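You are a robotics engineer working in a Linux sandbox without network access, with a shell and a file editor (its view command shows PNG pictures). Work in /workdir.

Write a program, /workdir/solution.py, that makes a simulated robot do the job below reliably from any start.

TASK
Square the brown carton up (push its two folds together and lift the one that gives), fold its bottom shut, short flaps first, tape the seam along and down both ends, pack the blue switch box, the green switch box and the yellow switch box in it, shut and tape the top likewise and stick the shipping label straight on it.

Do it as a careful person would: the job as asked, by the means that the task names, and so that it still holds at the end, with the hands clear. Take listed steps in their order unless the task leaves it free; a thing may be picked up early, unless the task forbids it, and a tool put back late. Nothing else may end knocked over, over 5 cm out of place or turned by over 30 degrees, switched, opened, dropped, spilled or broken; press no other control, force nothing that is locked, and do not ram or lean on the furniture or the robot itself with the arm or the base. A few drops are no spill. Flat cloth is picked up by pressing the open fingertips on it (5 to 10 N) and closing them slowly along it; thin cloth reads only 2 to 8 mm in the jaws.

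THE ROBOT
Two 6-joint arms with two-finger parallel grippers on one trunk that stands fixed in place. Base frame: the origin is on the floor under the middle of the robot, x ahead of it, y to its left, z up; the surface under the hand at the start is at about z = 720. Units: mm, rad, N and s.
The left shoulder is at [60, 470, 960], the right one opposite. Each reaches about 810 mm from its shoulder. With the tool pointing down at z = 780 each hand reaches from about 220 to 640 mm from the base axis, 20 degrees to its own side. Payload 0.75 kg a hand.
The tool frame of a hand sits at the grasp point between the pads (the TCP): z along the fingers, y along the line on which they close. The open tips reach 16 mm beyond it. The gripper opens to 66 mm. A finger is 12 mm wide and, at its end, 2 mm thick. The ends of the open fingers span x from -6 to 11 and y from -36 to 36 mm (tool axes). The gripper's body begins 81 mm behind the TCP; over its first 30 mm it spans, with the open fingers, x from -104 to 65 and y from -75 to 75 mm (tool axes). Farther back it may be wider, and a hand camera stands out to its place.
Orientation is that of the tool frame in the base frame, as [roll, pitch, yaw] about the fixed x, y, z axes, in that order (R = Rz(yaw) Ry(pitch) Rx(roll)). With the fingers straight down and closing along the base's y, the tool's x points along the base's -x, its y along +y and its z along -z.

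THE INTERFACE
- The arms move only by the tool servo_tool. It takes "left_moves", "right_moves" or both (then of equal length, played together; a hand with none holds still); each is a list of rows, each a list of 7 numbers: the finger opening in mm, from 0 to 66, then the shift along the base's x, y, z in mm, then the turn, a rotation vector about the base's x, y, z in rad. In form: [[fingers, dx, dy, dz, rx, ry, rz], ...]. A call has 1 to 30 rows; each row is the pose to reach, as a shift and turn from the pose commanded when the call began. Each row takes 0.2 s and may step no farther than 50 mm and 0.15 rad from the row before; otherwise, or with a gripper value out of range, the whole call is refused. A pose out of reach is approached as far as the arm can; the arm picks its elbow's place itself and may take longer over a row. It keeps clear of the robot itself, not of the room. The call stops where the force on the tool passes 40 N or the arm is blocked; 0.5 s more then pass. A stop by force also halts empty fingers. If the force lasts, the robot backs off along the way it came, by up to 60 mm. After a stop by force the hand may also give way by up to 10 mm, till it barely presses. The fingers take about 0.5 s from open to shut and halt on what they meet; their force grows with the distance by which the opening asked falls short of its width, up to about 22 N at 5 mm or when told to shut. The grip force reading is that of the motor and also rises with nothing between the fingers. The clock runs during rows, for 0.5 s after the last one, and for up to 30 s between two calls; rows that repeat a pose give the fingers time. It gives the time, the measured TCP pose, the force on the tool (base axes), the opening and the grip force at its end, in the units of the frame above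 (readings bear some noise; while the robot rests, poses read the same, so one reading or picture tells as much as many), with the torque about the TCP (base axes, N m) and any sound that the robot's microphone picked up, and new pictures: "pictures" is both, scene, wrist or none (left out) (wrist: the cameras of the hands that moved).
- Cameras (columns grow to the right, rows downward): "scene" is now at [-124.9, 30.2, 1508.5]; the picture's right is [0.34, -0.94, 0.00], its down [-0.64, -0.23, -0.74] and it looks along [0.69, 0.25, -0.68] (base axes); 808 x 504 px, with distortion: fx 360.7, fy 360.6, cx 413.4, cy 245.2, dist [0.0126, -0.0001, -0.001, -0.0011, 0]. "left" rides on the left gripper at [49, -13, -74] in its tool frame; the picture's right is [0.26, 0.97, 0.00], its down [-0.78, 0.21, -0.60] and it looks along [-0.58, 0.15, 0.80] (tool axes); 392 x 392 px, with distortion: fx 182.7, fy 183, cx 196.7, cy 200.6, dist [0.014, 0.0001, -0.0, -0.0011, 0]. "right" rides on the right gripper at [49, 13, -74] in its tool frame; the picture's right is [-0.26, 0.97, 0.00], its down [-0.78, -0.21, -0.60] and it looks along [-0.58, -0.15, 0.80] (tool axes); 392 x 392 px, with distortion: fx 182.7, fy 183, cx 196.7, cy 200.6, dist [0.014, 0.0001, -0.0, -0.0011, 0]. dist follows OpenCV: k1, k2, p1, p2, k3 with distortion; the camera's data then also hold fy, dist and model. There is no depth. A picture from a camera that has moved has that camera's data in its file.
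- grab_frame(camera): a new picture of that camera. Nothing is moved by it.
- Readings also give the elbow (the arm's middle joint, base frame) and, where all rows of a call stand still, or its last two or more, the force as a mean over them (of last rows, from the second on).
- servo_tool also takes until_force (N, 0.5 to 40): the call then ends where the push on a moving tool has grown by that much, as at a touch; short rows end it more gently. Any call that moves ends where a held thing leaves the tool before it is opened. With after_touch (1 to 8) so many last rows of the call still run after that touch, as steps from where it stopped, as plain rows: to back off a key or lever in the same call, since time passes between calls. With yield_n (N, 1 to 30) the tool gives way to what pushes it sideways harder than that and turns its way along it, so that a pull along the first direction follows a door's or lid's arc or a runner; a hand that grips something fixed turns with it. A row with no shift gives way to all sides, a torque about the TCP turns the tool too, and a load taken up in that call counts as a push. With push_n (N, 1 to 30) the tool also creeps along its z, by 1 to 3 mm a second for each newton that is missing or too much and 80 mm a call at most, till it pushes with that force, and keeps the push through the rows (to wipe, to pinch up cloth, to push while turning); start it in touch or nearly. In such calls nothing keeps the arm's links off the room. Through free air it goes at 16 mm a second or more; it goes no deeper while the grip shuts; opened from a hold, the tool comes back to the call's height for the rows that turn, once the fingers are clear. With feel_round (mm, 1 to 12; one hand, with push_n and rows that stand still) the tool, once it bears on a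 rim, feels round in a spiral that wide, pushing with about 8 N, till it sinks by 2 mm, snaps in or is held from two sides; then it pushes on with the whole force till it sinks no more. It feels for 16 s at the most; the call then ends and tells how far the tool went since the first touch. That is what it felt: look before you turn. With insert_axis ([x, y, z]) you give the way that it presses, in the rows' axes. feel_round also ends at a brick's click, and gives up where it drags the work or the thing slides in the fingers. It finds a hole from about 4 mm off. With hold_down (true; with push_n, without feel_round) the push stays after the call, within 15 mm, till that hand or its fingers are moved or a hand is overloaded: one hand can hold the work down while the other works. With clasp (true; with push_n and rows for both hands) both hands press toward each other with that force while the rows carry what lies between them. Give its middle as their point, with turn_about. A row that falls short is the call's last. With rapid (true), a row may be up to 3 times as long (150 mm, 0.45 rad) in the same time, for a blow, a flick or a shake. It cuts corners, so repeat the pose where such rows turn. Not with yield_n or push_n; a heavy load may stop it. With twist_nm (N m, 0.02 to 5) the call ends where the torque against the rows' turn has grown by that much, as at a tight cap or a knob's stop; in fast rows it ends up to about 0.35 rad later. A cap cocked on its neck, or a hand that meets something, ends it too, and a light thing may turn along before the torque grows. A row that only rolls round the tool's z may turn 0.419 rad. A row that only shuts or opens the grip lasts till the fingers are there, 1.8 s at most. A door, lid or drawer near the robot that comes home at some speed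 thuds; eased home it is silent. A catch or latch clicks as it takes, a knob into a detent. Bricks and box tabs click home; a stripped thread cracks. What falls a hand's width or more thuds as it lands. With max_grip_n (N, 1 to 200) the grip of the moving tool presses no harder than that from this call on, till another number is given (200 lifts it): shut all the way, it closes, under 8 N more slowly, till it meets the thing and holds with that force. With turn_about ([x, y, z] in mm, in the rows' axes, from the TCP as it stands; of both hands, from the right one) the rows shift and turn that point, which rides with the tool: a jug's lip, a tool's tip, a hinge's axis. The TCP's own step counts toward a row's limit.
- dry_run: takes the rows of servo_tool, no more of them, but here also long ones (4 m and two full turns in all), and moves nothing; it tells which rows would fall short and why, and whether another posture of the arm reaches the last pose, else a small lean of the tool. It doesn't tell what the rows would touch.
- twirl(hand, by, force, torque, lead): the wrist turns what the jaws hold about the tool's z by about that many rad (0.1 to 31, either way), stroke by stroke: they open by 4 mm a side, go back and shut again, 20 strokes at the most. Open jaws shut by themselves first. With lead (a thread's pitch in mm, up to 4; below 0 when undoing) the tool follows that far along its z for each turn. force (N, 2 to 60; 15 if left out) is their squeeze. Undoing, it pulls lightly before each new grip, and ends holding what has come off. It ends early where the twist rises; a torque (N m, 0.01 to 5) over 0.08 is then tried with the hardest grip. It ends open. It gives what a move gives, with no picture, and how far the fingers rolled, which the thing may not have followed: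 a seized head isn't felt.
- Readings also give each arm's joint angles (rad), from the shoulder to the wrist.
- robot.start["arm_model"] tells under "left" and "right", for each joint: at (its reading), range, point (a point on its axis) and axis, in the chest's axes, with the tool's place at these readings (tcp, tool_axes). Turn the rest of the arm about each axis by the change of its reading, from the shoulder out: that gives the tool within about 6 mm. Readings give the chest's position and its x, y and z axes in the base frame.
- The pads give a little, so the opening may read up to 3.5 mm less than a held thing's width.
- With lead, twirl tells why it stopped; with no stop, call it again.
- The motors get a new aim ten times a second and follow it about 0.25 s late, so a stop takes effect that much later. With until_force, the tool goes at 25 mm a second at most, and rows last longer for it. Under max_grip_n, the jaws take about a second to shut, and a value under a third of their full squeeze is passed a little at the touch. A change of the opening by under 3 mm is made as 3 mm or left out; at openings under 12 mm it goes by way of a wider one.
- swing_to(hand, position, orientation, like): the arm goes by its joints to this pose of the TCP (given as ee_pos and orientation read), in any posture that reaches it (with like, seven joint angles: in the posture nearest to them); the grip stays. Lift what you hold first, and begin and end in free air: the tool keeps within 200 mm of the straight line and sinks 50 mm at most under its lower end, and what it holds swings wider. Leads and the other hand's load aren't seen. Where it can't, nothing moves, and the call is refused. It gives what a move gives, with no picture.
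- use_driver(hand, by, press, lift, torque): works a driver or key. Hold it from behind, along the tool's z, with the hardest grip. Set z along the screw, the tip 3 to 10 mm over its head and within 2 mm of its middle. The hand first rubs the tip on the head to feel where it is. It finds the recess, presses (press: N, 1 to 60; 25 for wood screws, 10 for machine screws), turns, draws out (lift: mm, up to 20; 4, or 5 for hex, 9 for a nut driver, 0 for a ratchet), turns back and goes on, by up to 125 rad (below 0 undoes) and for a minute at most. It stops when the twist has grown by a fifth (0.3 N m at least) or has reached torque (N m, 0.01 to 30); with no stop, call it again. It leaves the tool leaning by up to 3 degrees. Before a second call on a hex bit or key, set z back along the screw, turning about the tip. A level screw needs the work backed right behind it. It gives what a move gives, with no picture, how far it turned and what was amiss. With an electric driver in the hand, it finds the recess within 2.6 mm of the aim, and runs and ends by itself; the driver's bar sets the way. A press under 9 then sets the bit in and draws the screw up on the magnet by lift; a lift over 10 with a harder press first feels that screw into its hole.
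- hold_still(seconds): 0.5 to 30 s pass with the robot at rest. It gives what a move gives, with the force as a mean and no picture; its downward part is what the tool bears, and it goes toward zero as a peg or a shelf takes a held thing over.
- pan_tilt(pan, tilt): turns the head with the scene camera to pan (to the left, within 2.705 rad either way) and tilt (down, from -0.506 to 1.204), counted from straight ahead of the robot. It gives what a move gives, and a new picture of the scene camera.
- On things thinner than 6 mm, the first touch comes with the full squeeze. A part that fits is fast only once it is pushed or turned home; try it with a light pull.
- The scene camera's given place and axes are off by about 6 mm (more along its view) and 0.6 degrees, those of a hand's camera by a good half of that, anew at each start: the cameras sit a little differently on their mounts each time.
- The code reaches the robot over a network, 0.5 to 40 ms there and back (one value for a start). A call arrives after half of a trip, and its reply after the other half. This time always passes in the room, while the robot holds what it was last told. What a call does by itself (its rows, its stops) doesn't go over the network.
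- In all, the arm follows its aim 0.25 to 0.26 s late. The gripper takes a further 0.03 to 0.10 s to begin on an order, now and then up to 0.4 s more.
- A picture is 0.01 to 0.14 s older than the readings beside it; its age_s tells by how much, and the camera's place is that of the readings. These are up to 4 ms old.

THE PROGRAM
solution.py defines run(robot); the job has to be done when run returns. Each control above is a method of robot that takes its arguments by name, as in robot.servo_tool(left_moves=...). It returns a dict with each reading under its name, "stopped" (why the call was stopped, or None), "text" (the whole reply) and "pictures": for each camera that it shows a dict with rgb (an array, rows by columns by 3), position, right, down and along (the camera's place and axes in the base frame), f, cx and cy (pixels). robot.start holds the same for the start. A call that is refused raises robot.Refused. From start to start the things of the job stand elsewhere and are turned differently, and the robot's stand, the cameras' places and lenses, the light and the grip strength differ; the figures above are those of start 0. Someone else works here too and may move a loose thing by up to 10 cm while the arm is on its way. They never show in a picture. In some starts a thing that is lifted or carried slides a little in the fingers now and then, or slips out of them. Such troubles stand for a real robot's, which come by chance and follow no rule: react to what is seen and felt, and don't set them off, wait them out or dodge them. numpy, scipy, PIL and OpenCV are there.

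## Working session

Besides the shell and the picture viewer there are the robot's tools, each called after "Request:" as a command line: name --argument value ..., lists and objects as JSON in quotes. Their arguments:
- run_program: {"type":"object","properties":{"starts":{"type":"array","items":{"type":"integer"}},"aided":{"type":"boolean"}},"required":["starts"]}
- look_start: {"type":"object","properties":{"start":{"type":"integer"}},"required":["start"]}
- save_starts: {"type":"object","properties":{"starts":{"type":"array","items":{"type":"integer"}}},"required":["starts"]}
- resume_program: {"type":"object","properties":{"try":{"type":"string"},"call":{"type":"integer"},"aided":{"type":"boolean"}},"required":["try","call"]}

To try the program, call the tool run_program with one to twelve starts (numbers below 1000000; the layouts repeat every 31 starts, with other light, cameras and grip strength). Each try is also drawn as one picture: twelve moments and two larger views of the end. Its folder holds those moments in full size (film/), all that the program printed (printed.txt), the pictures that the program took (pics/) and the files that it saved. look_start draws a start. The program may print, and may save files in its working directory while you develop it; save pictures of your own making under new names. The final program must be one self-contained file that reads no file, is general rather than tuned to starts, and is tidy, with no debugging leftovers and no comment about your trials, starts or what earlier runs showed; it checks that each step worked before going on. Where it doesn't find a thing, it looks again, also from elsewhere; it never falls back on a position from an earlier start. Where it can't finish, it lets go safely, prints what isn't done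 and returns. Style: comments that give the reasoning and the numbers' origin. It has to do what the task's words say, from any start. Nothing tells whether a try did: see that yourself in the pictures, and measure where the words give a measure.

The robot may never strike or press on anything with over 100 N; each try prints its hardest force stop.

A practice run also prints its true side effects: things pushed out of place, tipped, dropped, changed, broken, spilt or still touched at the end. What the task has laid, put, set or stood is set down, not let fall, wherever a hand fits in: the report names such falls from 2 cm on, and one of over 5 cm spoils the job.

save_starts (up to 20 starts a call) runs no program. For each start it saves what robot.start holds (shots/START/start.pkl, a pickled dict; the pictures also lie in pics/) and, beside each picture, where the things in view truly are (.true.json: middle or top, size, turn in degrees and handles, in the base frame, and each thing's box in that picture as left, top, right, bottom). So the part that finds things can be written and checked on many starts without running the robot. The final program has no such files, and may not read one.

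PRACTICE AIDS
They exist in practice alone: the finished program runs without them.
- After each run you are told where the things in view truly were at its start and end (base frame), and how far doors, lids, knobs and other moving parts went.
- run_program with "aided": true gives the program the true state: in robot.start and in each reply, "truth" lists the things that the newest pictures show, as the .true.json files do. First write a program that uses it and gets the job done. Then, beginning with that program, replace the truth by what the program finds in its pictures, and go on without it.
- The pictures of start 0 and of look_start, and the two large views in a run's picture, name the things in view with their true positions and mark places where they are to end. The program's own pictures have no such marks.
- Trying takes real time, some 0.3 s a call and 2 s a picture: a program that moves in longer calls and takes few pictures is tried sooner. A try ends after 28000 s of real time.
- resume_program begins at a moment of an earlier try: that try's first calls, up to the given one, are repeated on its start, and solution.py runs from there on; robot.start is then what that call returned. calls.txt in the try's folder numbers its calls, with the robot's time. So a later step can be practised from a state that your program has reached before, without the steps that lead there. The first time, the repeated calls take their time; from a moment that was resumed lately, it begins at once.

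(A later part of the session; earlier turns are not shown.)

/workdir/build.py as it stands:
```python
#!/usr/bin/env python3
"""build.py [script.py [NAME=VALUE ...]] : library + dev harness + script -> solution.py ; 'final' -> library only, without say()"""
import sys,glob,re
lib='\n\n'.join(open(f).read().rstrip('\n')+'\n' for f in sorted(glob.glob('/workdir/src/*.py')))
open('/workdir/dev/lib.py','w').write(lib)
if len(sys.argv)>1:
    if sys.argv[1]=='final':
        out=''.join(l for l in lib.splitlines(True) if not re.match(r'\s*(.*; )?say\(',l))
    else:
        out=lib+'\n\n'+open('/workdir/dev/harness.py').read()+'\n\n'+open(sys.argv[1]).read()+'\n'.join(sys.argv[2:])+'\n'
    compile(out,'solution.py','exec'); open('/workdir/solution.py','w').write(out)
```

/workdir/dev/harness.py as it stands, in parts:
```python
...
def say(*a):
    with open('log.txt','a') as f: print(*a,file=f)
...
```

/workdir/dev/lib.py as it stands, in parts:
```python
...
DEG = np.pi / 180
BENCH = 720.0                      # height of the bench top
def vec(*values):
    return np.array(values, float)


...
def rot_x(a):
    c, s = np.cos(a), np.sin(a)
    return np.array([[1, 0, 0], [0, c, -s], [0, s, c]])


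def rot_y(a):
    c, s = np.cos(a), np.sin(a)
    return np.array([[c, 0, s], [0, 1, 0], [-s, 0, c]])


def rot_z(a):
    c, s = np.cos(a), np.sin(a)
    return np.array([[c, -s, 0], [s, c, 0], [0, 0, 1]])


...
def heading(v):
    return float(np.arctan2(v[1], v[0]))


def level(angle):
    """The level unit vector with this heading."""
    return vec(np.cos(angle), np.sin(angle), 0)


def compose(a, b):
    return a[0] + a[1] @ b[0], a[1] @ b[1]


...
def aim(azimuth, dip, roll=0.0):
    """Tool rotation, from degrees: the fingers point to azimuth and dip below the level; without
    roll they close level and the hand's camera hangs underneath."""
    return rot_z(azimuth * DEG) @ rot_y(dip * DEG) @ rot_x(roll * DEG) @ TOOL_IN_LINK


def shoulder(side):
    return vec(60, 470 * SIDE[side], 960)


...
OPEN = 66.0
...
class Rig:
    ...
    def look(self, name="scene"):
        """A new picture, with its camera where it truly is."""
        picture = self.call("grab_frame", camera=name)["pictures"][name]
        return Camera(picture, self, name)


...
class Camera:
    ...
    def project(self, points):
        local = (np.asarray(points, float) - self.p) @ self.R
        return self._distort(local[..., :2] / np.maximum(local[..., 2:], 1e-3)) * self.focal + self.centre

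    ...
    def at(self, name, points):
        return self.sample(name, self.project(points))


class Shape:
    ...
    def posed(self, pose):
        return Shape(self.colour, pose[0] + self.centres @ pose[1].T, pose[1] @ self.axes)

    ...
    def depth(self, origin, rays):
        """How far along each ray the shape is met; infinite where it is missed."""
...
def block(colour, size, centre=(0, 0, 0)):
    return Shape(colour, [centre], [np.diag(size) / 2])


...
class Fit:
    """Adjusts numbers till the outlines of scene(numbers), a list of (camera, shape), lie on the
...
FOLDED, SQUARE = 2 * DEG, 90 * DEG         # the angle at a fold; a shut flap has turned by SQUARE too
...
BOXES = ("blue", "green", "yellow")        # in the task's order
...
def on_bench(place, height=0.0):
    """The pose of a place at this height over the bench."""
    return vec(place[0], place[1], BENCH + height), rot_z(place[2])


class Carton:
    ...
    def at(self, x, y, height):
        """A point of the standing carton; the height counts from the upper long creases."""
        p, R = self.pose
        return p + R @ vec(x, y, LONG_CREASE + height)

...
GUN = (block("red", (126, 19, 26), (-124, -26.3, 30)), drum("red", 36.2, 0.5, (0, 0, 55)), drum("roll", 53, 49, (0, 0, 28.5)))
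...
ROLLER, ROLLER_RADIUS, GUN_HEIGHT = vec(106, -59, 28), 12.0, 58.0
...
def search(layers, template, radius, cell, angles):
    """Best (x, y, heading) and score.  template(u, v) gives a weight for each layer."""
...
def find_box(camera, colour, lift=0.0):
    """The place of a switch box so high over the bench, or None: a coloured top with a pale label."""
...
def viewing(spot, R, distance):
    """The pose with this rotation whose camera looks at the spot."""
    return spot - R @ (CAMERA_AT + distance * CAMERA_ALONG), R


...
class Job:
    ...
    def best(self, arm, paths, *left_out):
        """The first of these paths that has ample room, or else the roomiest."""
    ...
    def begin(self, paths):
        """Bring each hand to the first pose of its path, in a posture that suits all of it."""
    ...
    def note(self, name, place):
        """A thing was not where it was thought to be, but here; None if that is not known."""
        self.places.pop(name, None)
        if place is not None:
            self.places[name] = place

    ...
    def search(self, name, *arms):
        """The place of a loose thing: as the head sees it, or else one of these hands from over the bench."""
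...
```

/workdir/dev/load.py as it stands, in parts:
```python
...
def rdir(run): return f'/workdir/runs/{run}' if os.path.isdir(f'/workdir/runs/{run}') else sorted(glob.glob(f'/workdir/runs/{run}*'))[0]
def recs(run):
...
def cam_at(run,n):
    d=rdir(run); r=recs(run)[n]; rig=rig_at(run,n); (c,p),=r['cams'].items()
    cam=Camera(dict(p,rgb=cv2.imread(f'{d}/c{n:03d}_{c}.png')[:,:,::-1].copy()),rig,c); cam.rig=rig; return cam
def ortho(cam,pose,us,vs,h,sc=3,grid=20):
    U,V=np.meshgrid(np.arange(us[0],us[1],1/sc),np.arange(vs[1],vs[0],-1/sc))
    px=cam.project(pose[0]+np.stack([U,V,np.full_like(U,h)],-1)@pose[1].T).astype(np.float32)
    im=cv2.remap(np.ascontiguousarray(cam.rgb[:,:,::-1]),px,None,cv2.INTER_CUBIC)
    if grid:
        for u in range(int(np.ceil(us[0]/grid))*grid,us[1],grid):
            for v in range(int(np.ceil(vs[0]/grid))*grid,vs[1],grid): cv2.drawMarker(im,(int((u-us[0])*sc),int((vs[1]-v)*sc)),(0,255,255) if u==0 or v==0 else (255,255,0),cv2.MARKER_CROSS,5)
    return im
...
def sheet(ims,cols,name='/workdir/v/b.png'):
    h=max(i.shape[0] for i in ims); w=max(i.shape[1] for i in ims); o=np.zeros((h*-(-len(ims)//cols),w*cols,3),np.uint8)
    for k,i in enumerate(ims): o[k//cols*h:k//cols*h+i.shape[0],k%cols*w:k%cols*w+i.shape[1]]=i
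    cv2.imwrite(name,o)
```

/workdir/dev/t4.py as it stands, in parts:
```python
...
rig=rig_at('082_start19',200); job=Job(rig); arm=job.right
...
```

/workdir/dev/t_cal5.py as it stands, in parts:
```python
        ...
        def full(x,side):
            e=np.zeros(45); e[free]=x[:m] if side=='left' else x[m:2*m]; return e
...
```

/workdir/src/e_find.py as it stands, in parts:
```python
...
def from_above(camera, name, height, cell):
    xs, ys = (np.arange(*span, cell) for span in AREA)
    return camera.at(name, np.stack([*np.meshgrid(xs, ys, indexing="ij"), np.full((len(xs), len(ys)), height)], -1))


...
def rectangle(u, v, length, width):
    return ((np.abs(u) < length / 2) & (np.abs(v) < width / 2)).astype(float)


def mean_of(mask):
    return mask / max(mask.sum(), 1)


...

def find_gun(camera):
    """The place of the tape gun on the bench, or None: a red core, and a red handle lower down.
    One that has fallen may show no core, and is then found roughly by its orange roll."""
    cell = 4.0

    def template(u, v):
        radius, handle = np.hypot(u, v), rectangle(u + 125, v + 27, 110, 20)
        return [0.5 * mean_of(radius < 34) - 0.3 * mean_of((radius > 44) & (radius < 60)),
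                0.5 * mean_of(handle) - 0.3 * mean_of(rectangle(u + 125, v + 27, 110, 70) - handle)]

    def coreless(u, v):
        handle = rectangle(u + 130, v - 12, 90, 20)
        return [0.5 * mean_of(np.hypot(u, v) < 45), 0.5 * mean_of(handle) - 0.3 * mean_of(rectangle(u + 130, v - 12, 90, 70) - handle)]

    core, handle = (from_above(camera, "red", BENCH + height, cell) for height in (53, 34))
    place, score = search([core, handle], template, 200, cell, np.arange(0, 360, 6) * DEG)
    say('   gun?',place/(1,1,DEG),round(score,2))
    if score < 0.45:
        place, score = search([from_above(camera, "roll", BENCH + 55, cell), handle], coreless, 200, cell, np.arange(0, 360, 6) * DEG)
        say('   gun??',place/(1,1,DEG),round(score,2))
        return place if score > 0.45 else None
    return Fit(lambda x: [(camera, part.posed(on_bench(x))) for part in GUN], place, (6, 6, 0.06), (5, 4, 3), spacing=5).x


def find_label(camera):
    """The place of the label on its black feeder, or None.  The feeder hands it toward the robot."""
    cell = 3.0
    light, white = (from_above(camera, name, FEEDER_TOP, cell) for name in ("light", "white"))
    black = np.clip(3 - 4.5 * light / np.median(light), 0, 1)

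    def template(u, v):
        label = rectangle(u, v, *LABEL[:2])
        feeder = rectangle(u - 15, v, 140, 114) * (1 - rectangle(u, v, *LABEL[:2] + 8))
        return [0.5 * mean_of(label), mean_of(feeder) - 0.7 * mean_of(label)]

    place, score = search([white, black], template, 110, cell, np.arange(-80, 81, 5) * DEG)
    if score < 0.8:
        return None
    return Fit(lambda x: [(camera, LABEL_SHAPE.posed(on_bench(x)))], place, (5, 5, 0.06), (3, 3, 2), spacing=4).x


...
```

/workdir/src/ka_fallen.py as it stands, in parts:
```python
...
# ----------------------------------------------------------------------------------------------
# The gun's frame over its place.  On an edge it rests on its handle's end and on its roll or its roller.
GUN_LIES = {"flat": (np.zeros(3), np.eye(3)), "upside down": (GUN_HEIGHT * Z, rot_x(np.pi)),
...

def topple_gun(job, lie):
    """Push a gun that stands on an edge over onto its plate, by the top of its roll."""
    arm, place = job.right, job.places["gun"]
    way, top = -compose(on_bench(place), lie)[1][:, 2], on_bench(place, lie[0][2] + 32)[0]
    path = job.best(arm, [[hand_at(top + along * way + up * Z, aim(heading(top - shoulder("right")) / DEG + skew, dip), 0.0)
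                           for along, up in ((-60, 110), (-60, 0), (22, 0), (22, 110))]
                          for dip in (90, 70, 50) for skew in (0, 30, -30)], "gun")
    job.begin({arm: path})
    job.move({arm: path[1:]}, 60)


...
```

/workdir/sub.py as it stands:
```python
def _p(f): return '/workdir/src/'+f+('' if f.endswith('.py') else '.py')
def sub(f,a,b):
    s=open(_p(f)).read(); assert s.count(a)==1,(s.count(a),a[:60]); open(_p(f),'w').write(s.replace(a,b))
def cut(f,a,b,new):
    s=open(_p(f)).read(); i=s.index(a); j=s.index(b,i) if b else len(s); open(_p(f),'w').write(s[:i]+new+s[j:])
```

View /workdir/v/a.png

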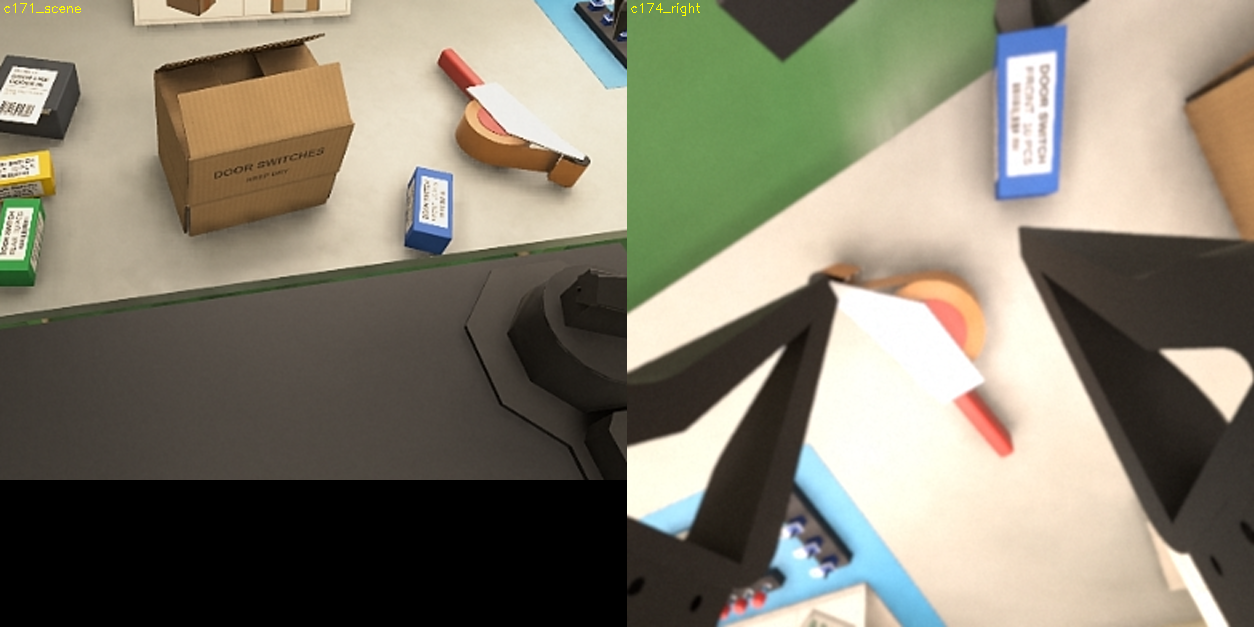

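```bash
cd /workdir; cat src/c_vision.py; sed -n 1,50p src/e_find.py; cat dev/load.py
```

```text
# ----------------------------------------------------------------------------------------------
# Seeing.  Things are sets of blocks of known size; their outlines are fitted to colour edges.
# ----------------------------------------------------------------------------------------------
# Colour as (log R/G, log G/B), which shading hardly changes, and its spread over lights and cameras.
HUES = {"carton": ((0.22, 0.37), 0.13), "blue": ((-0.62, -0.68), 0.38), "green": ((-0.95, 0.62), 0.42),
        "yellow": ((0.22, 1.3), 0.5), "red": ((1.0, 0.12), 0.38), "roll": ((0.42, 0.72), 0.2)}


class Camera:
    """A picture and where it was taken from."""

    def __init__(self, picture, rig, name):
        self.name, self.rgb, self.maps = name, picture["rgb"], {}
        self.focal, self.centre = vec(picture["f"], picture["fy"]), vec(picture["cx"], picture["cy"])
        self.lens = np.array(picture["dist"], float)
        u, _, v = np.linalg.svd(np.column_stack([picture["right"], picture["down"], picture["along"]]))
        self.given = (np.array(picture["position"], float), u @ v)
        if name == "scene":
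            self.place(rig.head)
        else:
            arm = getattr(rig, name)
            self.joints = arm.read()
            self.in_tool = compose(invert(forward(name, self.joints)), self.given)
            self.place(arm.mount, arm.offset)

    def place(self, error, offset=None):
        """Put the camera where these errors of its mount and of the arm's joints have it."""
        p, R = self.given if offset is None else self.in_tool
        self.p, self.R = p + error[:3], from_rotvec(error[3:]) @ R
        if offset is not None:
            self.p, self.R = compose(forward(self.name, self.joints + offset), (self.p, self.R))
        return self

    def _distort(self, xy):
        x, y, (k1, k2, p1, p2, k3) = xy[..., 0], xy[..., 1], self.lens
        r2 = np.minimum(x * x + y * y, 9)
        gain = 1 + r2 * (k1 + r2 * (k2 + r2 * k3))
        return np.stack([x * gain + 2 * p1 * x * y + p2 * (r2 + 2 * x * x),
                         y * gain + 2 * p2 * x * y + p1 * (r2 + 2 * y * y)], -1)

    def project(self, points):
        local = (np.asarray(points, float) - self.p) @ self.R
        return self._distort(local[..., :2] / np.maximum(local[..., 2:], 1e-3)) * self.focal + self.centre

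    def rays(self, pixels):
        wanted = (np.asarray(pixels, float) - self.centre) / self.focal
        xy = wanted
        for _ in range(4):
            xy = xy + wanted - self._distort(xy)
        return np.concatenate([xy, np.ones_like(xy[..., :1])], -1) @ self.R.T

    def shows(self, pixels, rim=3):
        size = vec(*self.rgb.shape[1::-1])
        return ((pixels >= rim) & (pixels <= size - 1 - rim)).all(-1)

    def map(self, name):
        """Brightness ("light"), or how like a named colour each pixel is, from 0 to 1."""
        if name not in self.maps:
            if name == "light":
                result = self.rgb.max(2)
            elif name == "white":          # measured against the brightest patches in view
                light = cv2.GaussianBlur(self.rgb.min(2).astype(np.float32), (0, 0), 0.6)
                result = np.clip(light / np.percentile(light, 90), 0, 1.2)
            elif name == "votes":          # for brown or against; black, the robot in the way, has none
                result = (2 * np.clip(1.3 * self.map("carton"), 0, 1) - 1) * (self.map("light") > 80)
            elif name == "pink":           # red, even where its gloss mirrors a lamp
                result = np.clip(self.map("hue") @ np.float32((4, -3)), 0, 1)
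            elif name == "hue":
                logs = np.log(cv2.GaussianBlur(self.rgb.astype(np.float32), (0, 0), 0.6) + 8)
                result = logs[..., :2] - logs[..., 1:]
            else:
                hue, spread = HUES[name]
                away = self.map("hue") - np.float32(hue)
                if name == "yellow":           # only too little blue sets it apart from brown
                    away = np.dstack([2.5 * away[..., 0], np.minimum(away[..., 1], 0)])
                result = np.clip(1.2 - np.linalg.norm(away, axis=-1) / (2 * spread), 0, 1)
            self.maps[name] = result.astype(np.float32)
        return self.maps[name]

    def sample(self, name, pixels):
        pixels = np.clip(pixels, -10, 2000).astype(np.float32)
        flat = pixels.ndim == 2
        values = cv2.remap(self.map(name), pixels[None] if flat else pixels, None, cv2.INTER_LINEAR)
        return values[0] if flat else values

    def at(self, name, points):
        return self.sample(name, self.project(points))


class Shape:
    """Blocks of one colour: centres, and axes as columns that are half a side long."""

    def __init__(self, colour, centres, axes):
        self.colour, self.centres, self.axes = colour, np.array(centres, float), np.array(axes, float)

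    def posed(self, pose):
        return Shape(self.colour, pose[0] + self.centres @ pose[1].T, pose[1] @ self.axes)

    def points(self, block, local):
        return self.centres[block] + np.einsum("nij,nj->ni", self.axes[block], local)

    def depth(self, origin, rays):
        """How far along each ray the shape is met; infinite where it is missed."""
        back = np.linalg.inv(self.axes)
        start = np.einsum("nij,nj->ni", back, origin - self.centres)
        way = np.einsum("nij,mj->mni", back, rays)
        way = np.where(np.abs(way) < 1e-12, 1e-12, way)
        a, b = (-1 - start) / way, (1 - start) / way
        enter, leave = np.minimum(a, b).max(-1), np.maximum(a, b).min(-1)
        return np.where((enter < leave) & (enter > 0), enter, np.inf).min(1)

    def distance(self, points):
        """From each point to the nearest block; below 0 inside it."""
        half = np.linalg.norm(self.axes, axis=1)
        local = np.einsum("nij,...ni->...nj", self.axes / half[:, None], points[..., None, :] - self.centres)
        beyond = np.abs(local) - half
        return (np.linalg.norm(np.maximum(beyond, 0), axis=-1) + np.minimum(beyond.max(-1), 0)).min(-1)

    def outline(self, camera, spacing=8.0):
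        """Points of the outline in the picture: their block, place in it, pixel and outward normal."""
        blocks, places, tangents = [], [], []
        eyes = np.linalg.solve(self.axes, (camera.p - self.centres)[..., None])[..., 0]
        for n, eye in enumerate(eyes):
            for k, i, j in ((0, 1, 2), (1, 2, 0), (2, 0, 1)):
                half = norm(self.axes[n][:, k])
                count = int(2 * half / spacing)
                for si, sj in ((1, 1), (1, -1), (-1, 1), (-1, -1)):
                    if count and (si * eye[i] > 1) != (sj * eye[j] > 1):
                        local = np.empty((count, 3))
                        local[:, k], local[:, i], local[:, j] = (np.arange(count) + 0.5) / count * 2 - 1, si, sj
                        blocks += [n] * count
                        places.append(local)
                        tangents.append(np.tile(self.axes[n][:, k] / half, (count, 1)))
        blocks, places = np.array(blocks), np.vstack(places)
        points = self.points(blocks, places)
        pixels = camera.project(points)
        normals = (camera.project(points + np.vstack(tangents)) - pixels)[:, ::-1] * (1, -1)
        inward = camera.project(points + 0.01 * (self.centres[blocks] - points)) - pixels
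        normals *= (-np.sign((inward * normals).sum(1)) / (np.linalg.norm(normals, axis=1) + 1e-9))[:, None]
        keep = ((points - camera.p) @ camera.R[:, 2] > 20) & camera.shows(pixels)
        for out in (0.15, 2.5):            # an edge with more of the shape just beyond it shows no contrast
            keep[keep] = np.isinf(self.depth(camera.p, camera.rays(pixels[keep] + out * normals[keep])))
        return blocks[keep], places[keep], pixels[keep], normals[keep]


def block(colour, size, centre=(0, 0, 0)):
    return Shape(colour, [centre], [np.diag(size) / 2])


def joined(*shapes):
    return Shape("all", np.vstack([s.centres for s in shapes]), np.vstack([s.axes for s in shapes]))


def find_edges(camera, colour, pixels, normals, reach):
    """Along each normal, where the colour ends.  Ends against black are the arms in the way."""
    steps = np.arange(-reach - 3, reach + 3.01, 0.5)
    line = pixels[:, None] + normals[:, None] * steps[None, :, None]
    light, shown = camera.sample("light", line), camera.shows(line, 0)
    kernel = np.float32([[0.4, 0.6, 0.8, 1, 1, 1, 0, -1, -1, -1, -0.8, -0.6, -0.4]]) / 4.8
    drop = cv2.filter2D(camera.sample(colour, line), -1, kernel)[:, 6:-6]
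    drop = drop * shown[:, 12:] * shown[:, :-12]
    if colour not in ("red", "pink"):          # the red parts of the gun are rimmed with black
        drop = drop * (light[:, 12:] > np.maximum(0.5 * light[:, :-12], 45))
    steps = steps[6:-6]
    best = np.argmax(drop * (1 - 0.4 * (steps / reach) ** 2), 1)
    inner, row = np.clip(best, 1, len(steps) - 2), np.arange(len(best))
    a, b, c = drop[row, inner - 1], drop[row, inner], drop[row, inner + 1]
    fine = np.clip(0.5 * (a - c) / np.minimum(a - 2 * b + c, -1e-6), -1, 1)
    return steps[inner] + 0.5 * fine, (b > 0.25) & (best == inner) & (a > 0) & (c > 0)


class Fit:
    """Adjusts numbers till the outlines of scene(numbers), a list of (camera, shape), lie on the
    pictures' edges.  `spread` is how far each number may well be from `prior`."""

    def __init__(self, scene, start, spread, reaches=(16, 10, 6, 4, 3), prior=None, spacing=8.0):
        x, spread = np.array(start, float), np.array(spread, float)
        prior = x.copy() if prior is None else np.array(prior, float)
        for reach in reaches:
            matches, self.expected = [], 0
            for camera, shape in scene(x):
                blocks, places, pixels, normals = shape.outline(camera, spacing)
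                if len(pixels):
                    self.expected += len(pixels)
                    away, found = find_edges(camera, shape.colour, pixels, normals, reach)
                    pixels = pixels + normals * away[:, None]
                    blocks, places, pixels, normals = blocks[found], places[found], pixels[found], normals[found]
                matches.append((blocks, places, pixels, normals))

            def misses(numbers):
                return np.concatenate([((camera.project(shape.points(b, local)) - pixels) * normals).sum(1)
                                       for (camera, shape), (b, local, pixels, normals) in zip(scene(numbers), matches)])

            miss = misses(x)
            slope = np.stack([(misses(x + step * 1e-3) - miss) * 1e3 for step in np.diag(spread)], 1)
            scale, change = max(reach / 5, 0.6), np.zeros(len(x))
            for round_ in range(8):        # false matches fade out by their weights
                weight = (1 + ((miss + slope @ change) / (scale * (3 if round_ < 2 else 1.5))) ** 2) ** -2 / (2 * scale) ** 2
                normal = slope.T @ (slope * weight[:, None]) + np.eye(len(x))
                change = -np.linalg.solve(normal, slope.T @ (weight * miss) + (x - prior) / spread)
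            x = x + change * spread
        self.x, self.matches = x, matches
        self.doubt = np.sqrt(np.diag(np.linalg.inv(normal))) * spread
        self.misses = miss + slope @ change
        self.hits = int((np.abs(self.misses) < 1.2).sum())
        self.share = self.hits / max(self.expected, 1)
        scene(x)
# ----------------------------------------------------------------------------------------------
# Finding things anywhere on the bench: templates are slid over a view from straight above.
# ----------------------------------------------------------------------------------------------
AREA = ((120.0, 820.0), (-860.0, 560.0))       # x and y of all the bench that a hand can reach


def from_above(camera, name, height, cell):
    xs, ys = (np.arange(*span, cell) for span in AREA)
    return camera.at(name, np.stack([*np.meshgrid(xs, ys, indexing="ij"), np.full((len(xs), len(ys)), height)], -1))


def search(layers, template, radius, cell, angles):
    """Best (x, y, heading) and score.  template(u, v) gives a weight for each layer."""
    half = int(radius / cell)
    dx, dy = np.meshgrid(*[np.arange(-half, half + 1) * cell] * 2, indexing="ij")
    best = (-np.inf, None)
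    for angle in angles:
        c, s = np.cos(angle), np.sin(angle)
        total = sum(cv2.filter2D(layer, -1, weights.astype(np.float32), borderType=cv2.BORDER_CONSTANT)
                    for layer, weights in zip(layers, template(c * dx + s * dy, c * dy - s * dx)))
        i, j = np.unravel_index(np.argmax(total), total.shape)
        if total[i, j] > best[0]:
            best = (float(total[i, j]), vec(AREA[0][0] + i * cell, AREA[1][0] + j * cell, angle))
    return best[1], best[0]


def rectangle(u, v, length, width):
    return ((np.abs(u) < length / 2) & (np.abs(v) < width / 2)).astype(float)


def mean_of(mask):
    return mask / max(mask.sum(), 1)


def flat_shape(place):
    return Carton("lying", place, FOLDED).shape()


def find_flat_carton(camera):
    """The place of the folded carton, or None."""
    cell, length, width = 5.0, LENGTH + WIDTH, 2 * (LONG_CREASE + FLAP)

    def template(u, v):
        inside = rectangle(u, v, length, width)
        return [(2 * inside - rectangle(u, v, length + 40, width + 40)) / inside.sum()]

    middle, score = search([from_above(camera, "votes", BENCH + 10, cell)], template, 265, cell, np.arange(0, 180, 3) * DEG)
    if score < 0.5:
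        return None
    fits = []
import sys,pickle,glob; sys.path.insert(0,'/workdir/dev')
from lib import *
np.set_printoptions(suppress=True,precision=1,linewidth=200)
_c={}
import os
def rdir(run): return f'/workdir/runs/{run}' if os.path.isdir(f'/workdir/runs/{run}') else sorted(glob.glob(f'/workdir/runs/{run}*'))[0]
def recs(run):
    if run not in _c:
        o={}
        with open(rdir(run)+'/log.pkl','rb') as f:
            while True:
                try: r=pickle.load(f); o[r['n']]=r
                except EOFError: break
        _c[run]=o
    return _c[run]
def rig_at(run,n):
    d=rdir(run); r=recs(run)[n]
    class B: start=r['reading']
    rig=Rig(B); arms,rig.head,rig.mem=pickle.load(open(f'{d}/state_{n:03d}.pkl','rb'))
    for a,s in zip(rig.arms,arms): a.__dict__.update(s)
    rig.truth={t['name'].replace('brown carton','c').replace(' switch box',''):dict(t,n=n) for t in r.get('truth') or []}; rig.n=n
    return rig
def cam_at(run,n):
    d=rdir(run); r=recs(run)[n]; rig=rig_at(run,n); (c,p),=r['cams'].items()
    cam=Camera(dict(p,rgb=cv2.imread(f'{d}/c{n:03d}_{c}.png')[:,:,::-1].copy()),rig,c); cam.rig=rig; return cam
def ortho(cam,pose,us,vs,h,sc=3,grid=20):
    U,V=np.meshgrid(np.arange(us[0],us[1],1/sc),np.arange(vs[1],vs[0],-1/sc))
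    px=cam.project(pose[0]+np.stack([U,V,np.full_like(U,h)],-1)@pose[1].T).astype(np.float32)
    im=cv2.remap(np.ascontiguousarray(cam.rgb[:,:,::-1]),px,None,cv2.INTER_CUBIC)
    if grid:
        for u in range(int(np.ceil(us[0]/grid))*grid,us[1],grid):
            for v in range(int(np.ceil(vs[0]/grid))*grid,vs[1],grid): cv2.drawMarker(im,(int((u-us[0])*sc),int((vs[1]-v)*sc)),(0,255,255) if u==0 or v==0 else (255,255,0),cv2.MARKER_CROSS,5)
    return im
def overlay(camera,shapes,sc=2,im=None,col=(255,0,255)):
    if im is None: im=cv2.resize(np.ascontiguousarray(camera.rgb[:,:,::-1]),None,fx=sc,fy=sc,interpolation=cv2.INTER_CUBIC)
    for sh in shapes:
        for u in sh.outline(camera,3)[2]: cv2.circle(im,tuple(int(v) for v in np.round((u+.5)*sc-.5)),0,col,-1)
    return im
def sheet(ims,cols,name='/workdir/v/b.png'):
    h=max(i.shape[0] for i in ims); w=max(i.shape[1] for i in ims); o=np.zeros((h*-(-len(ims)//cols),w*cols,3),np.uint8)
    for k,i in enumerate(ims): o[k//cols*h:k//cols*h+i.shape[0],k%cols*w:k%cols*w+i.shape[1]]=i
    cv2.imwrite(name,o)
```

```bash
cd /workdir; python3 build.py; cd dev; cat > u1.py <<'EOF'
from load import *
ims=[]
for n in (174,171):
    cam=cam_at('096',n)
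    pose=compose(on_bench(vec(448,-572,180*DEG)),(np.zeros(3),np.eye(3)))
    ims.append(ortho(cam,pose,(-210,140),(-80,110),58,sc=3))
sheet(ims,1)
EOF
python3 u1.py
```

```text
(no output)
```

View /workdir/v/b.png

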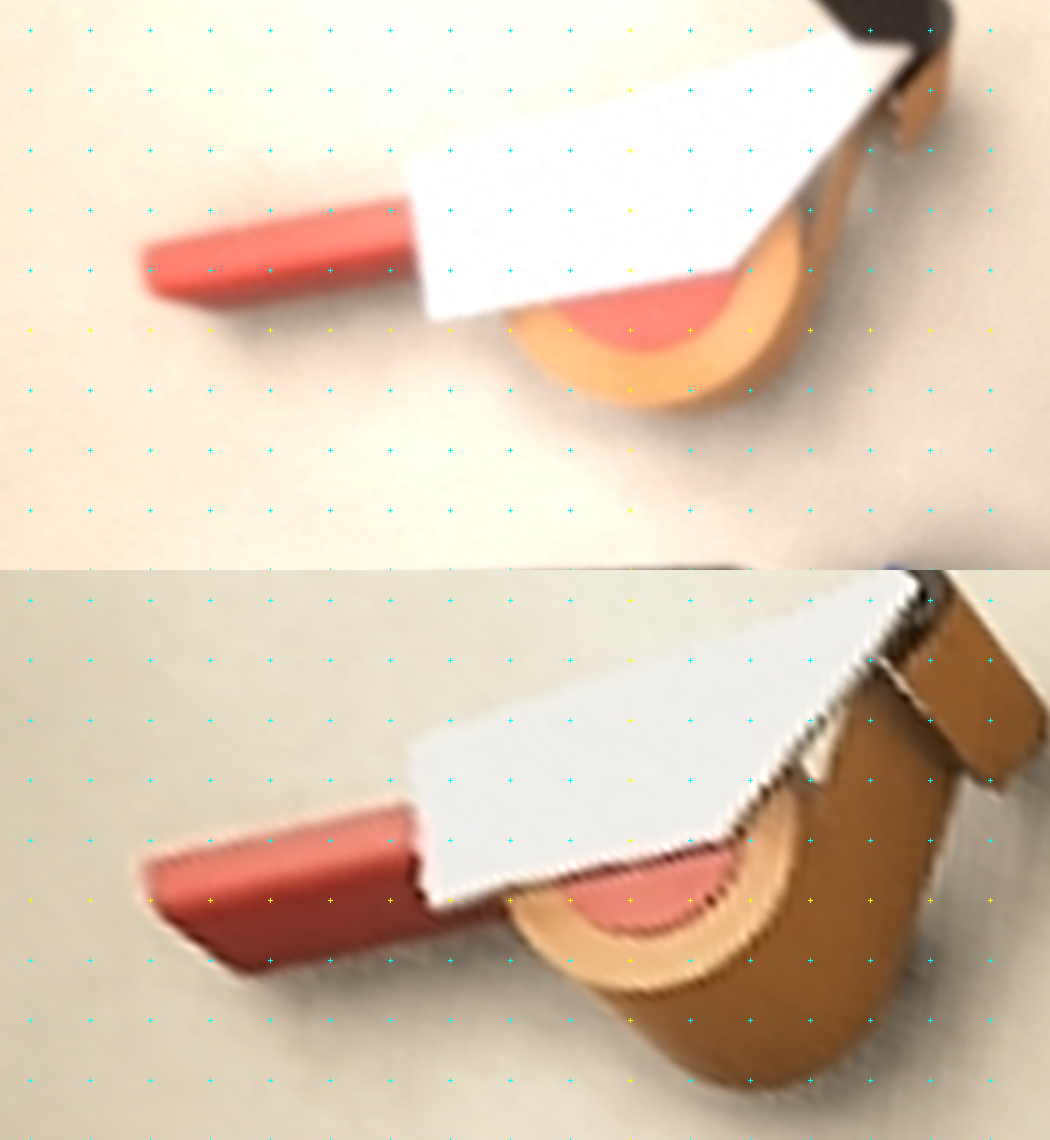

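```bash
cd /workdir; grep -n "gun place" -B1 runs/095_start105/log.txt | head -8; cd dev; cat > u1.py <<'EOF'
from load import *
R=recs('095_start105')
ns=[n for n,r in R.items() if r['what']=='grab_frame' and 'take_gun' in r['where']][:2]
print(ns)
import re
pl=[l for l in open(rdir('095_start105')+'/log.txt') if 'gun place' in l][0]
x=np.array([float(v) for v in re.search(r'\[(.*?)\]',pl).group(1).split()])*(1,1,DEG)
ims=[]
for n in ns:
    cam=cam_at('095_start105',n)
    ims.append(ortho(cam,on_bench(x),(-210,140),(-110,80),43,sc=2.5))
sheet(ims,1)
EOF
python3 u1.py
```

```text
150-   T#171 91 b 90 90 90 90 t -0 0 3 ? @ 409 -213 851 y-70 t90 
151:   gun place [ 471.4 -490.9    0.4] [1.0, 1.0]
--
153-   T#173 91 b 90 90 90 90 t -0 0 3 -0 @ ? y-70 t90 
154:   gun place [ 471.6 -491.1    1. ] [1.0, 1.0]
--
488-   T#456 91 b ? ? ? ? t 90 90 90 90 @ 416 -212 772  
489:   gun place [ 471.5 -491.9    2.1] [1.0, 1.0]
[170, 171]
```

View /workdir/v/b.png

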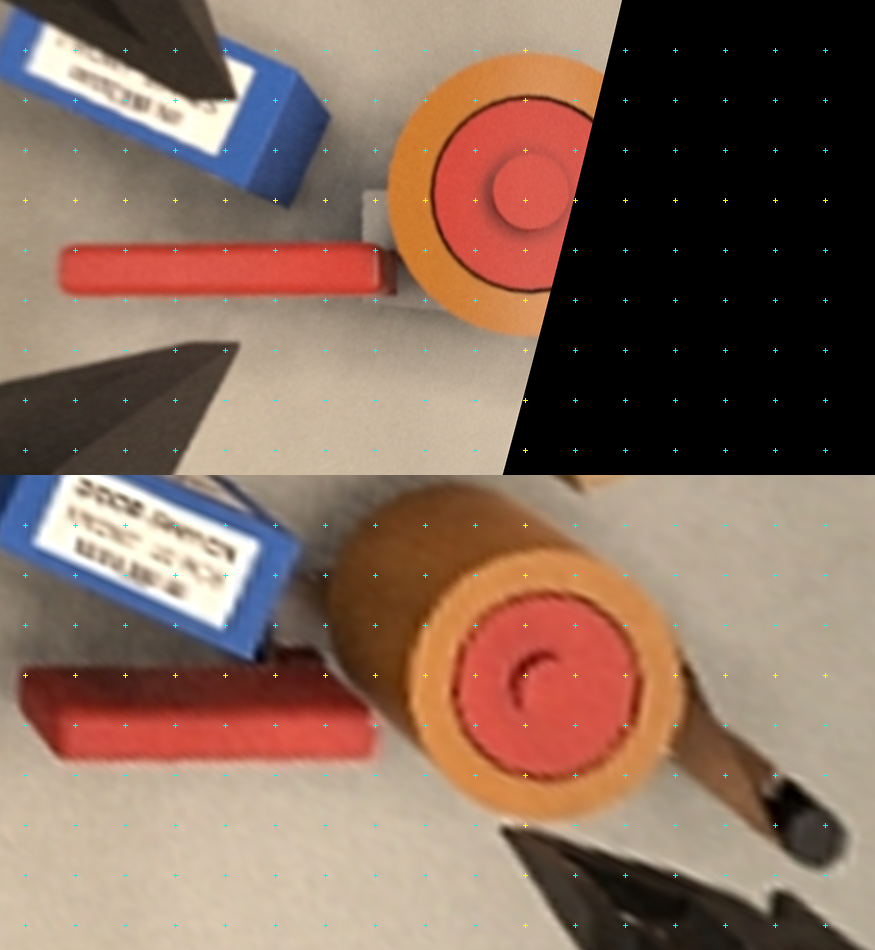

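```bash
cd /workdir; grep -n "def find_thing" -A8 src/e_find.py; cat > e1.py <<'EOF'
from sub import *
cut('e_find.py','def find_gun(camera):','def find_label(camera):','''def find_gun(camera):
    """The place of the tape gun on the bench, or None: a red core, and a red handle lower down."""
    cell = 4.0

    def template(u, v):
        radius, handle = np.hypot(u, v), rectangle(u + 125, v + 27, 110, 20)
        return [0.5 * mean_of(radius < 34) - 0.3 * mean_of((radius > 44) & (radius < 60)),
                0.5 * mean_of(handle) - 0.3 * mean_of(rectangle(u + 125, v + 27, 110, 70) - handle)]

    place, score = search([from_above(camera, "red", BENCH + height, cell) for height in (53, 34)],
                          template, 200, cell, np.arange(0, 360, 6) * DEG)
    say('   gun?',place/(1,1,DEG),round(score,2))
    if score < 0.45:
        return None
    return Fit(lambda x: [(camera, part.posed(on_bench(x))) for part in GUN], place, (6, 6, 0.06), (5, 4, 3), spacing=5).x


def find_fallen_gun(camera):
    """Roughly the place of the gun however it lies, or None: an orange and red lump, and a red bar."""
    red, orange = (from_above(camera, colour, BENCH + 35, 6.0) for colour in ("red", "roll"))
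    place, score = search([orange + 0.5 * red, red], lambda u, v: [0.6 * mean_of(np.hypot(u, v) < 55), mean_of(rectangle(u + 135, v, 110, 70))],
                          200, 6.0, np.arange(0, 360, 6) * DEG)
    say('   gun??',place/(1,1,DEG),round(score,2))
    return place if score > 0.4 else None


''')
cut('ka_fallen.py',"# The gun's frame over",'def topple_gun','''# The gun's frame over its place.  Unless it lies flat, it also rests on its handle's end.
GUN_LIES = {"flat": (np.zeros(3), np.eye(3)), "upside down": (GUN_HEIGHT * Z, rot_x(np.pi) @ rot_y(4 * DEG)),
            "on its roll": (vec(0, -28.5, 53), rot_x(-SQUARE) @ rot_z(-20.4 * DEG)),
            "on its roller": (vec(0, 28.5, 59), rot_x(SQUARE) @ rot_z(6.3 * DEG))}
GUN_PLATE, HANDLE_END = block("steel", (100, 52, 3), (-17, -20, 1.5)), vec(-166, -26.3, 22)


def gun_lie(cameras, rough):
    """How the gun lies, and just where: its red and its orange are drawn for each lie and held against the pictures."""
    cell = 4.0
    layers = [(2 * np.clip(1.3 * from_above(camera, colour, BENCH + 35, cell), 0, 1) - 1) * (from_above(camera, "light", BENCH + 35, cell) > 60)
              for camera in cameras for colour in ("red", "roll")]

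    def matched(lie, place):
        def template(u, v):
            points, drawn = np.stack([place[0] + u, place[1] + v, np.full_like(u, BENCH + 35)], -1).reshape(-1, 3), []
            for camera in cameras:
                depths = [part.posed(compose(on_bench(place), GUN_LIES[lie])).depth(camera.p, points - camera.p) for part in (GUN_PLATE, *GUN)]
                nearest = np.argmin(depths, 0).reshape(u.shape)
                drawn += [np.isin(nearest, (1, 2)), nearest == 3]
            return drawn

        found, score = search(layers, template, 220, cell, [0.0])
        return score, lie, vec(*found[:2], place[2])

    options = [max((matched(lie, rough + turn * DEG * Z) for turn in range(-24, 25, 4)), key=lambda option: option[0]) for lie in GUN_LIES]
    say('   lie',*[f'{n}: {s:.0f} {x/(1,1,DEG)}' for s,n,x in options])
    return max(options, key=lambda option: option[0])[1:]


def gun_found(job):
    """Look for the gun, and closely at how it lies.  True if it lies flat; else it is brought to lie so."""
    arm = job.right
    place = job.places["gun"] = job.search("fallen gun", arm)
    head, spot = job.rig.look(), on_bench(place)[0] - 50 * level(place[2])
    try:
        job.begin({arm: job.best(arm, [[(*viewing(spot, aim(heading(spot - shoulder("right")) / DEG, dip), 350), OPEN)] for dip in (110, 90, 70)])})
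        lie, place = gun_lie([head, job.rig.look("right")], place)
        job.places["gun"] = place
        if lie != "flat":
            (turn_gun_over if lie == "upside down" else topple_gun)(job, GUN_LIES[lie])
    finally:
        del job.places["gun"]
    job.note("gun", place if lie == "flat" else None)
    return lie == "flat"


''')
EOF
python3 e1.py; rm e1.py; ls dev/g*.py; cat dev/g5.py | head -30
```

```text
126:def find_thing(camera, name):
127-    return find_gun(camera) if name == "gun" else find_label(camera) if name == "label" else find_box(camera, name)
128-
129-
130-def filled(camera, shape):
131-    """The share of the outline that has the shape's colour just inside, where the black robot does not hide it."""
132-    _, _, pixels, normals = shape.outline(camera, 4)
133-    inside = pixels[:, None] - normals[:, None] * vec(2, 4, 6)[:, None]
134-    inside = inside[(camera.sample("light", inside) > 55).all(1)] if len(pixels) else ()
dev/g2.py
dev/g3.py
dev/g4.py
dev/g5.py
dev/gun.py
dev/guntest.py
from load import *
ims=[]
core,far,near=GUN_MARKS
cap=block("red",(5,19,26),(-184.5,-26.3,30))
for run,n in (('092_start66',310),('092_start66',346),('092_start66',276),('092_start31',162),('091_start31',185),('091_start48',504),('087_start19',284),('091_start34',194)):
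    cam=cam_at(run,n); arm=cam.rig.right
    def scene(x): return [(cam, part.posed(compose(arm.pose, held_gun(*x)))) for part in (core,cap,near)]
    im=np.ascontiguousarray(cam.rgb[:,:,::-1]).copy()
    for _,sh in scene((2.5,-1.5,0.03,0.017)):
        for u in sh.outline(cam,3)[2]: cv2.circle(im,tuple(int(v) for v in np.round(u)),0,(0,255,0),-1)
    m=cv2.cvtColor((cam.map('pink')*255).astype(np.uint8),cv2.COLOR_GRAY2BGR)
    ims.append(np.vstack([im[60:370,100:320],m[60:370,100:320]]))
sheet(ims,8)
```

```bash
cd /workdir; cat > e1.py <<'EOF'
from sub import *
sub('e_find.py','''    return find_gun(camera) if name == "gun" else find_label(camera) if name == "label" else find_box(camera, name)
''','''    if name in BOXES:
        return find_box(camera, name)
    return {"gun": find_gun, "fallen gun": find_fallen_gun, "label": find_label}[name](camera)
''')
EOF
python3 e1.py; rm e1.py; python3 build.py; cd dev; cat > u2.py <<'EOF'
from load import *
import lib,time
lib.say=print
def near(run,n0,cam):
    R=recs(run); return next(n for n in sorted(R) if n>=n0 and R[n]['what']=='grab_frame' and cam in R[n]['cams'])
for run,a,b in (('096',171,174),('094_start104',341,344),('095_start105',171,170),('095_start106',None,None),('095_start110',None,None)):
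    R=recs(run)
    if a is None:
        b,a=[n for n,r in R.items() if r['what']=='grab_frame' and 'take_gun' in r['where']][:2]
        a=max(n for n,r in R.items() if r['what']=='grab_frame' and 'look_round' in r['where'] and n<a)
    print(run,a,b,list(R[a]['cams']),list(R[b]['cams']))
    cams=[cam_at(run,a),cam_at(run,b)]
    t=time.time(); p=find_fallen_gun(cams[0]); find_fallen_gun(cams[1])
    if p is not None: gun_lie(cams,p)
    print(time.time()-t)
# pictures without the gun on the bench
for run in ('095_start105','095_start106','095_start110','095_start113'):
    R=recs(run)
    for n in [n for n,r in R.items() if r['what']=='grab_frame' and 'run_tape' in r['where'] and 'scene' in r['cams']]:
        find_fallen_gun(cam_at(run,n))
EOF
python3 u2.py
```

```text
096 171 174 ['scene'] ['right']
   gun?? [ 426. -584.  180.] 0.77
   gun?? [ 444. -590.  180.] 0.37
   lie flat: -6 [120. 520. 196.] upside down: 15 [ 444. -596.  188.] on its roll: -11 [ 120. -860.  160.] on its roller: -13 [120. 556. 184.]
4.083270788192749
094_start104 341 344 ['scene'] ['right']
   gun?? [ 522. -680.   90.] 0.9
   gun?? [ 510. -674.   90.] 0.78
   lie flat: 97 [ 524. -692.   78.] upside down: 149 [ 516. -684.  102.] on its roll: 1118 [ 520. -684.   90.] on its roller: 630 [ 524. -688.   90.]
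4.729089736938477
095_start105 171 170 ['scene'] ['right']
   gun?? [ 462. -470.   18.] 0.97
   gun?? [ 426. -344.  108.] 0.67
   lie flat: 1447 [ 472. -488.    2.] upside down: 359 [ 476. -496.   22.] on its roll: 178 [ 472. -496.   10.] on its roller: 0 [120. 332.   2.]
4.232183456420898
095_start106 99 136 ['scene'] ['right']
   gun?? [ 492. -518.   18.] 1.0
   gun?? [ 486. -518.   24.] 0.62
   lie flat: 1373 [ 492. -528.    6.] upside down: 333 [ 500. -536.   26.] on its roll: 164 [ 492. -532.   14.] on its roller: -2 [ 808. -860.   26.]
4.037339925765991
095_start110 112 149 ['scene'] ['right']
   gun?? [ 432. -506.   24.] 0.83
   gun?? [ 438. -518.   24.] 0.64
   lie flat: 867 [ 440. -528.    4.] upside down: 184 [ 612. -384.    0.] on its roll: 208 [ 612. -352.    0.] on its roller: 321 [ 604. -356.    4.]
4.754765510559082
   gun?? [ 606. -476.  108.] 0.86
   gun?? [ 618. -536.  132.] 0.84
   gun?? [ 642. -476.  108.] 0.73
   gun?? [ 672. -566.  126.] 0.7
   gun?? [ 630. -476.  102.] 0.73
   gun?? [ 696. -578.  120.] 0.73
   gun?? [ 648. -476.  108.] 0.85
   gun?? [ 630. -524.  132.] 0.7
```

```bash
cd /workdir/dev; cat > u3.py <<'EOF'
from load import *
ims=[]
for run,n,p in (('096',171,(444,-596)),('096',174,(444,-596)),('094_start104',341,(520,-684)),('094_start104',344,(520,-684)),('095_start110',112,(440,-528)),('095_start110',149,(440,-528))):
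    cam=cam_at(run,n); xs=np.arange(-220,221,2.0)
    P=np.stack([*np.meshgrid(xs+p[0],xs+p[1],indexing='ij'),np.full((len(xs),)*2,BENCH+35)],-1)
    rgb=cv2.remap(np.ascontiguousarray(cam.rgb[:,:,::-1]),cam.project(P).astype(np.float32),None,cv2.INTER_LINEAR)
    h=cam.at('hue',P)
    ms=[cam.at('red',P),cam.at('roll',P),cam.at('pink',P),np.clip(h.sum(-1)/1.2,0,1)]
    ims.append(np.vstack([rgb]+[cv2.cvtColor((m*255).astype(np.uint8),cv2.COLOR_GRAY2BGR) for m in ms]))
sheet(ims,6)
EOF
python3 u3.py
```

```text
(no output)
```

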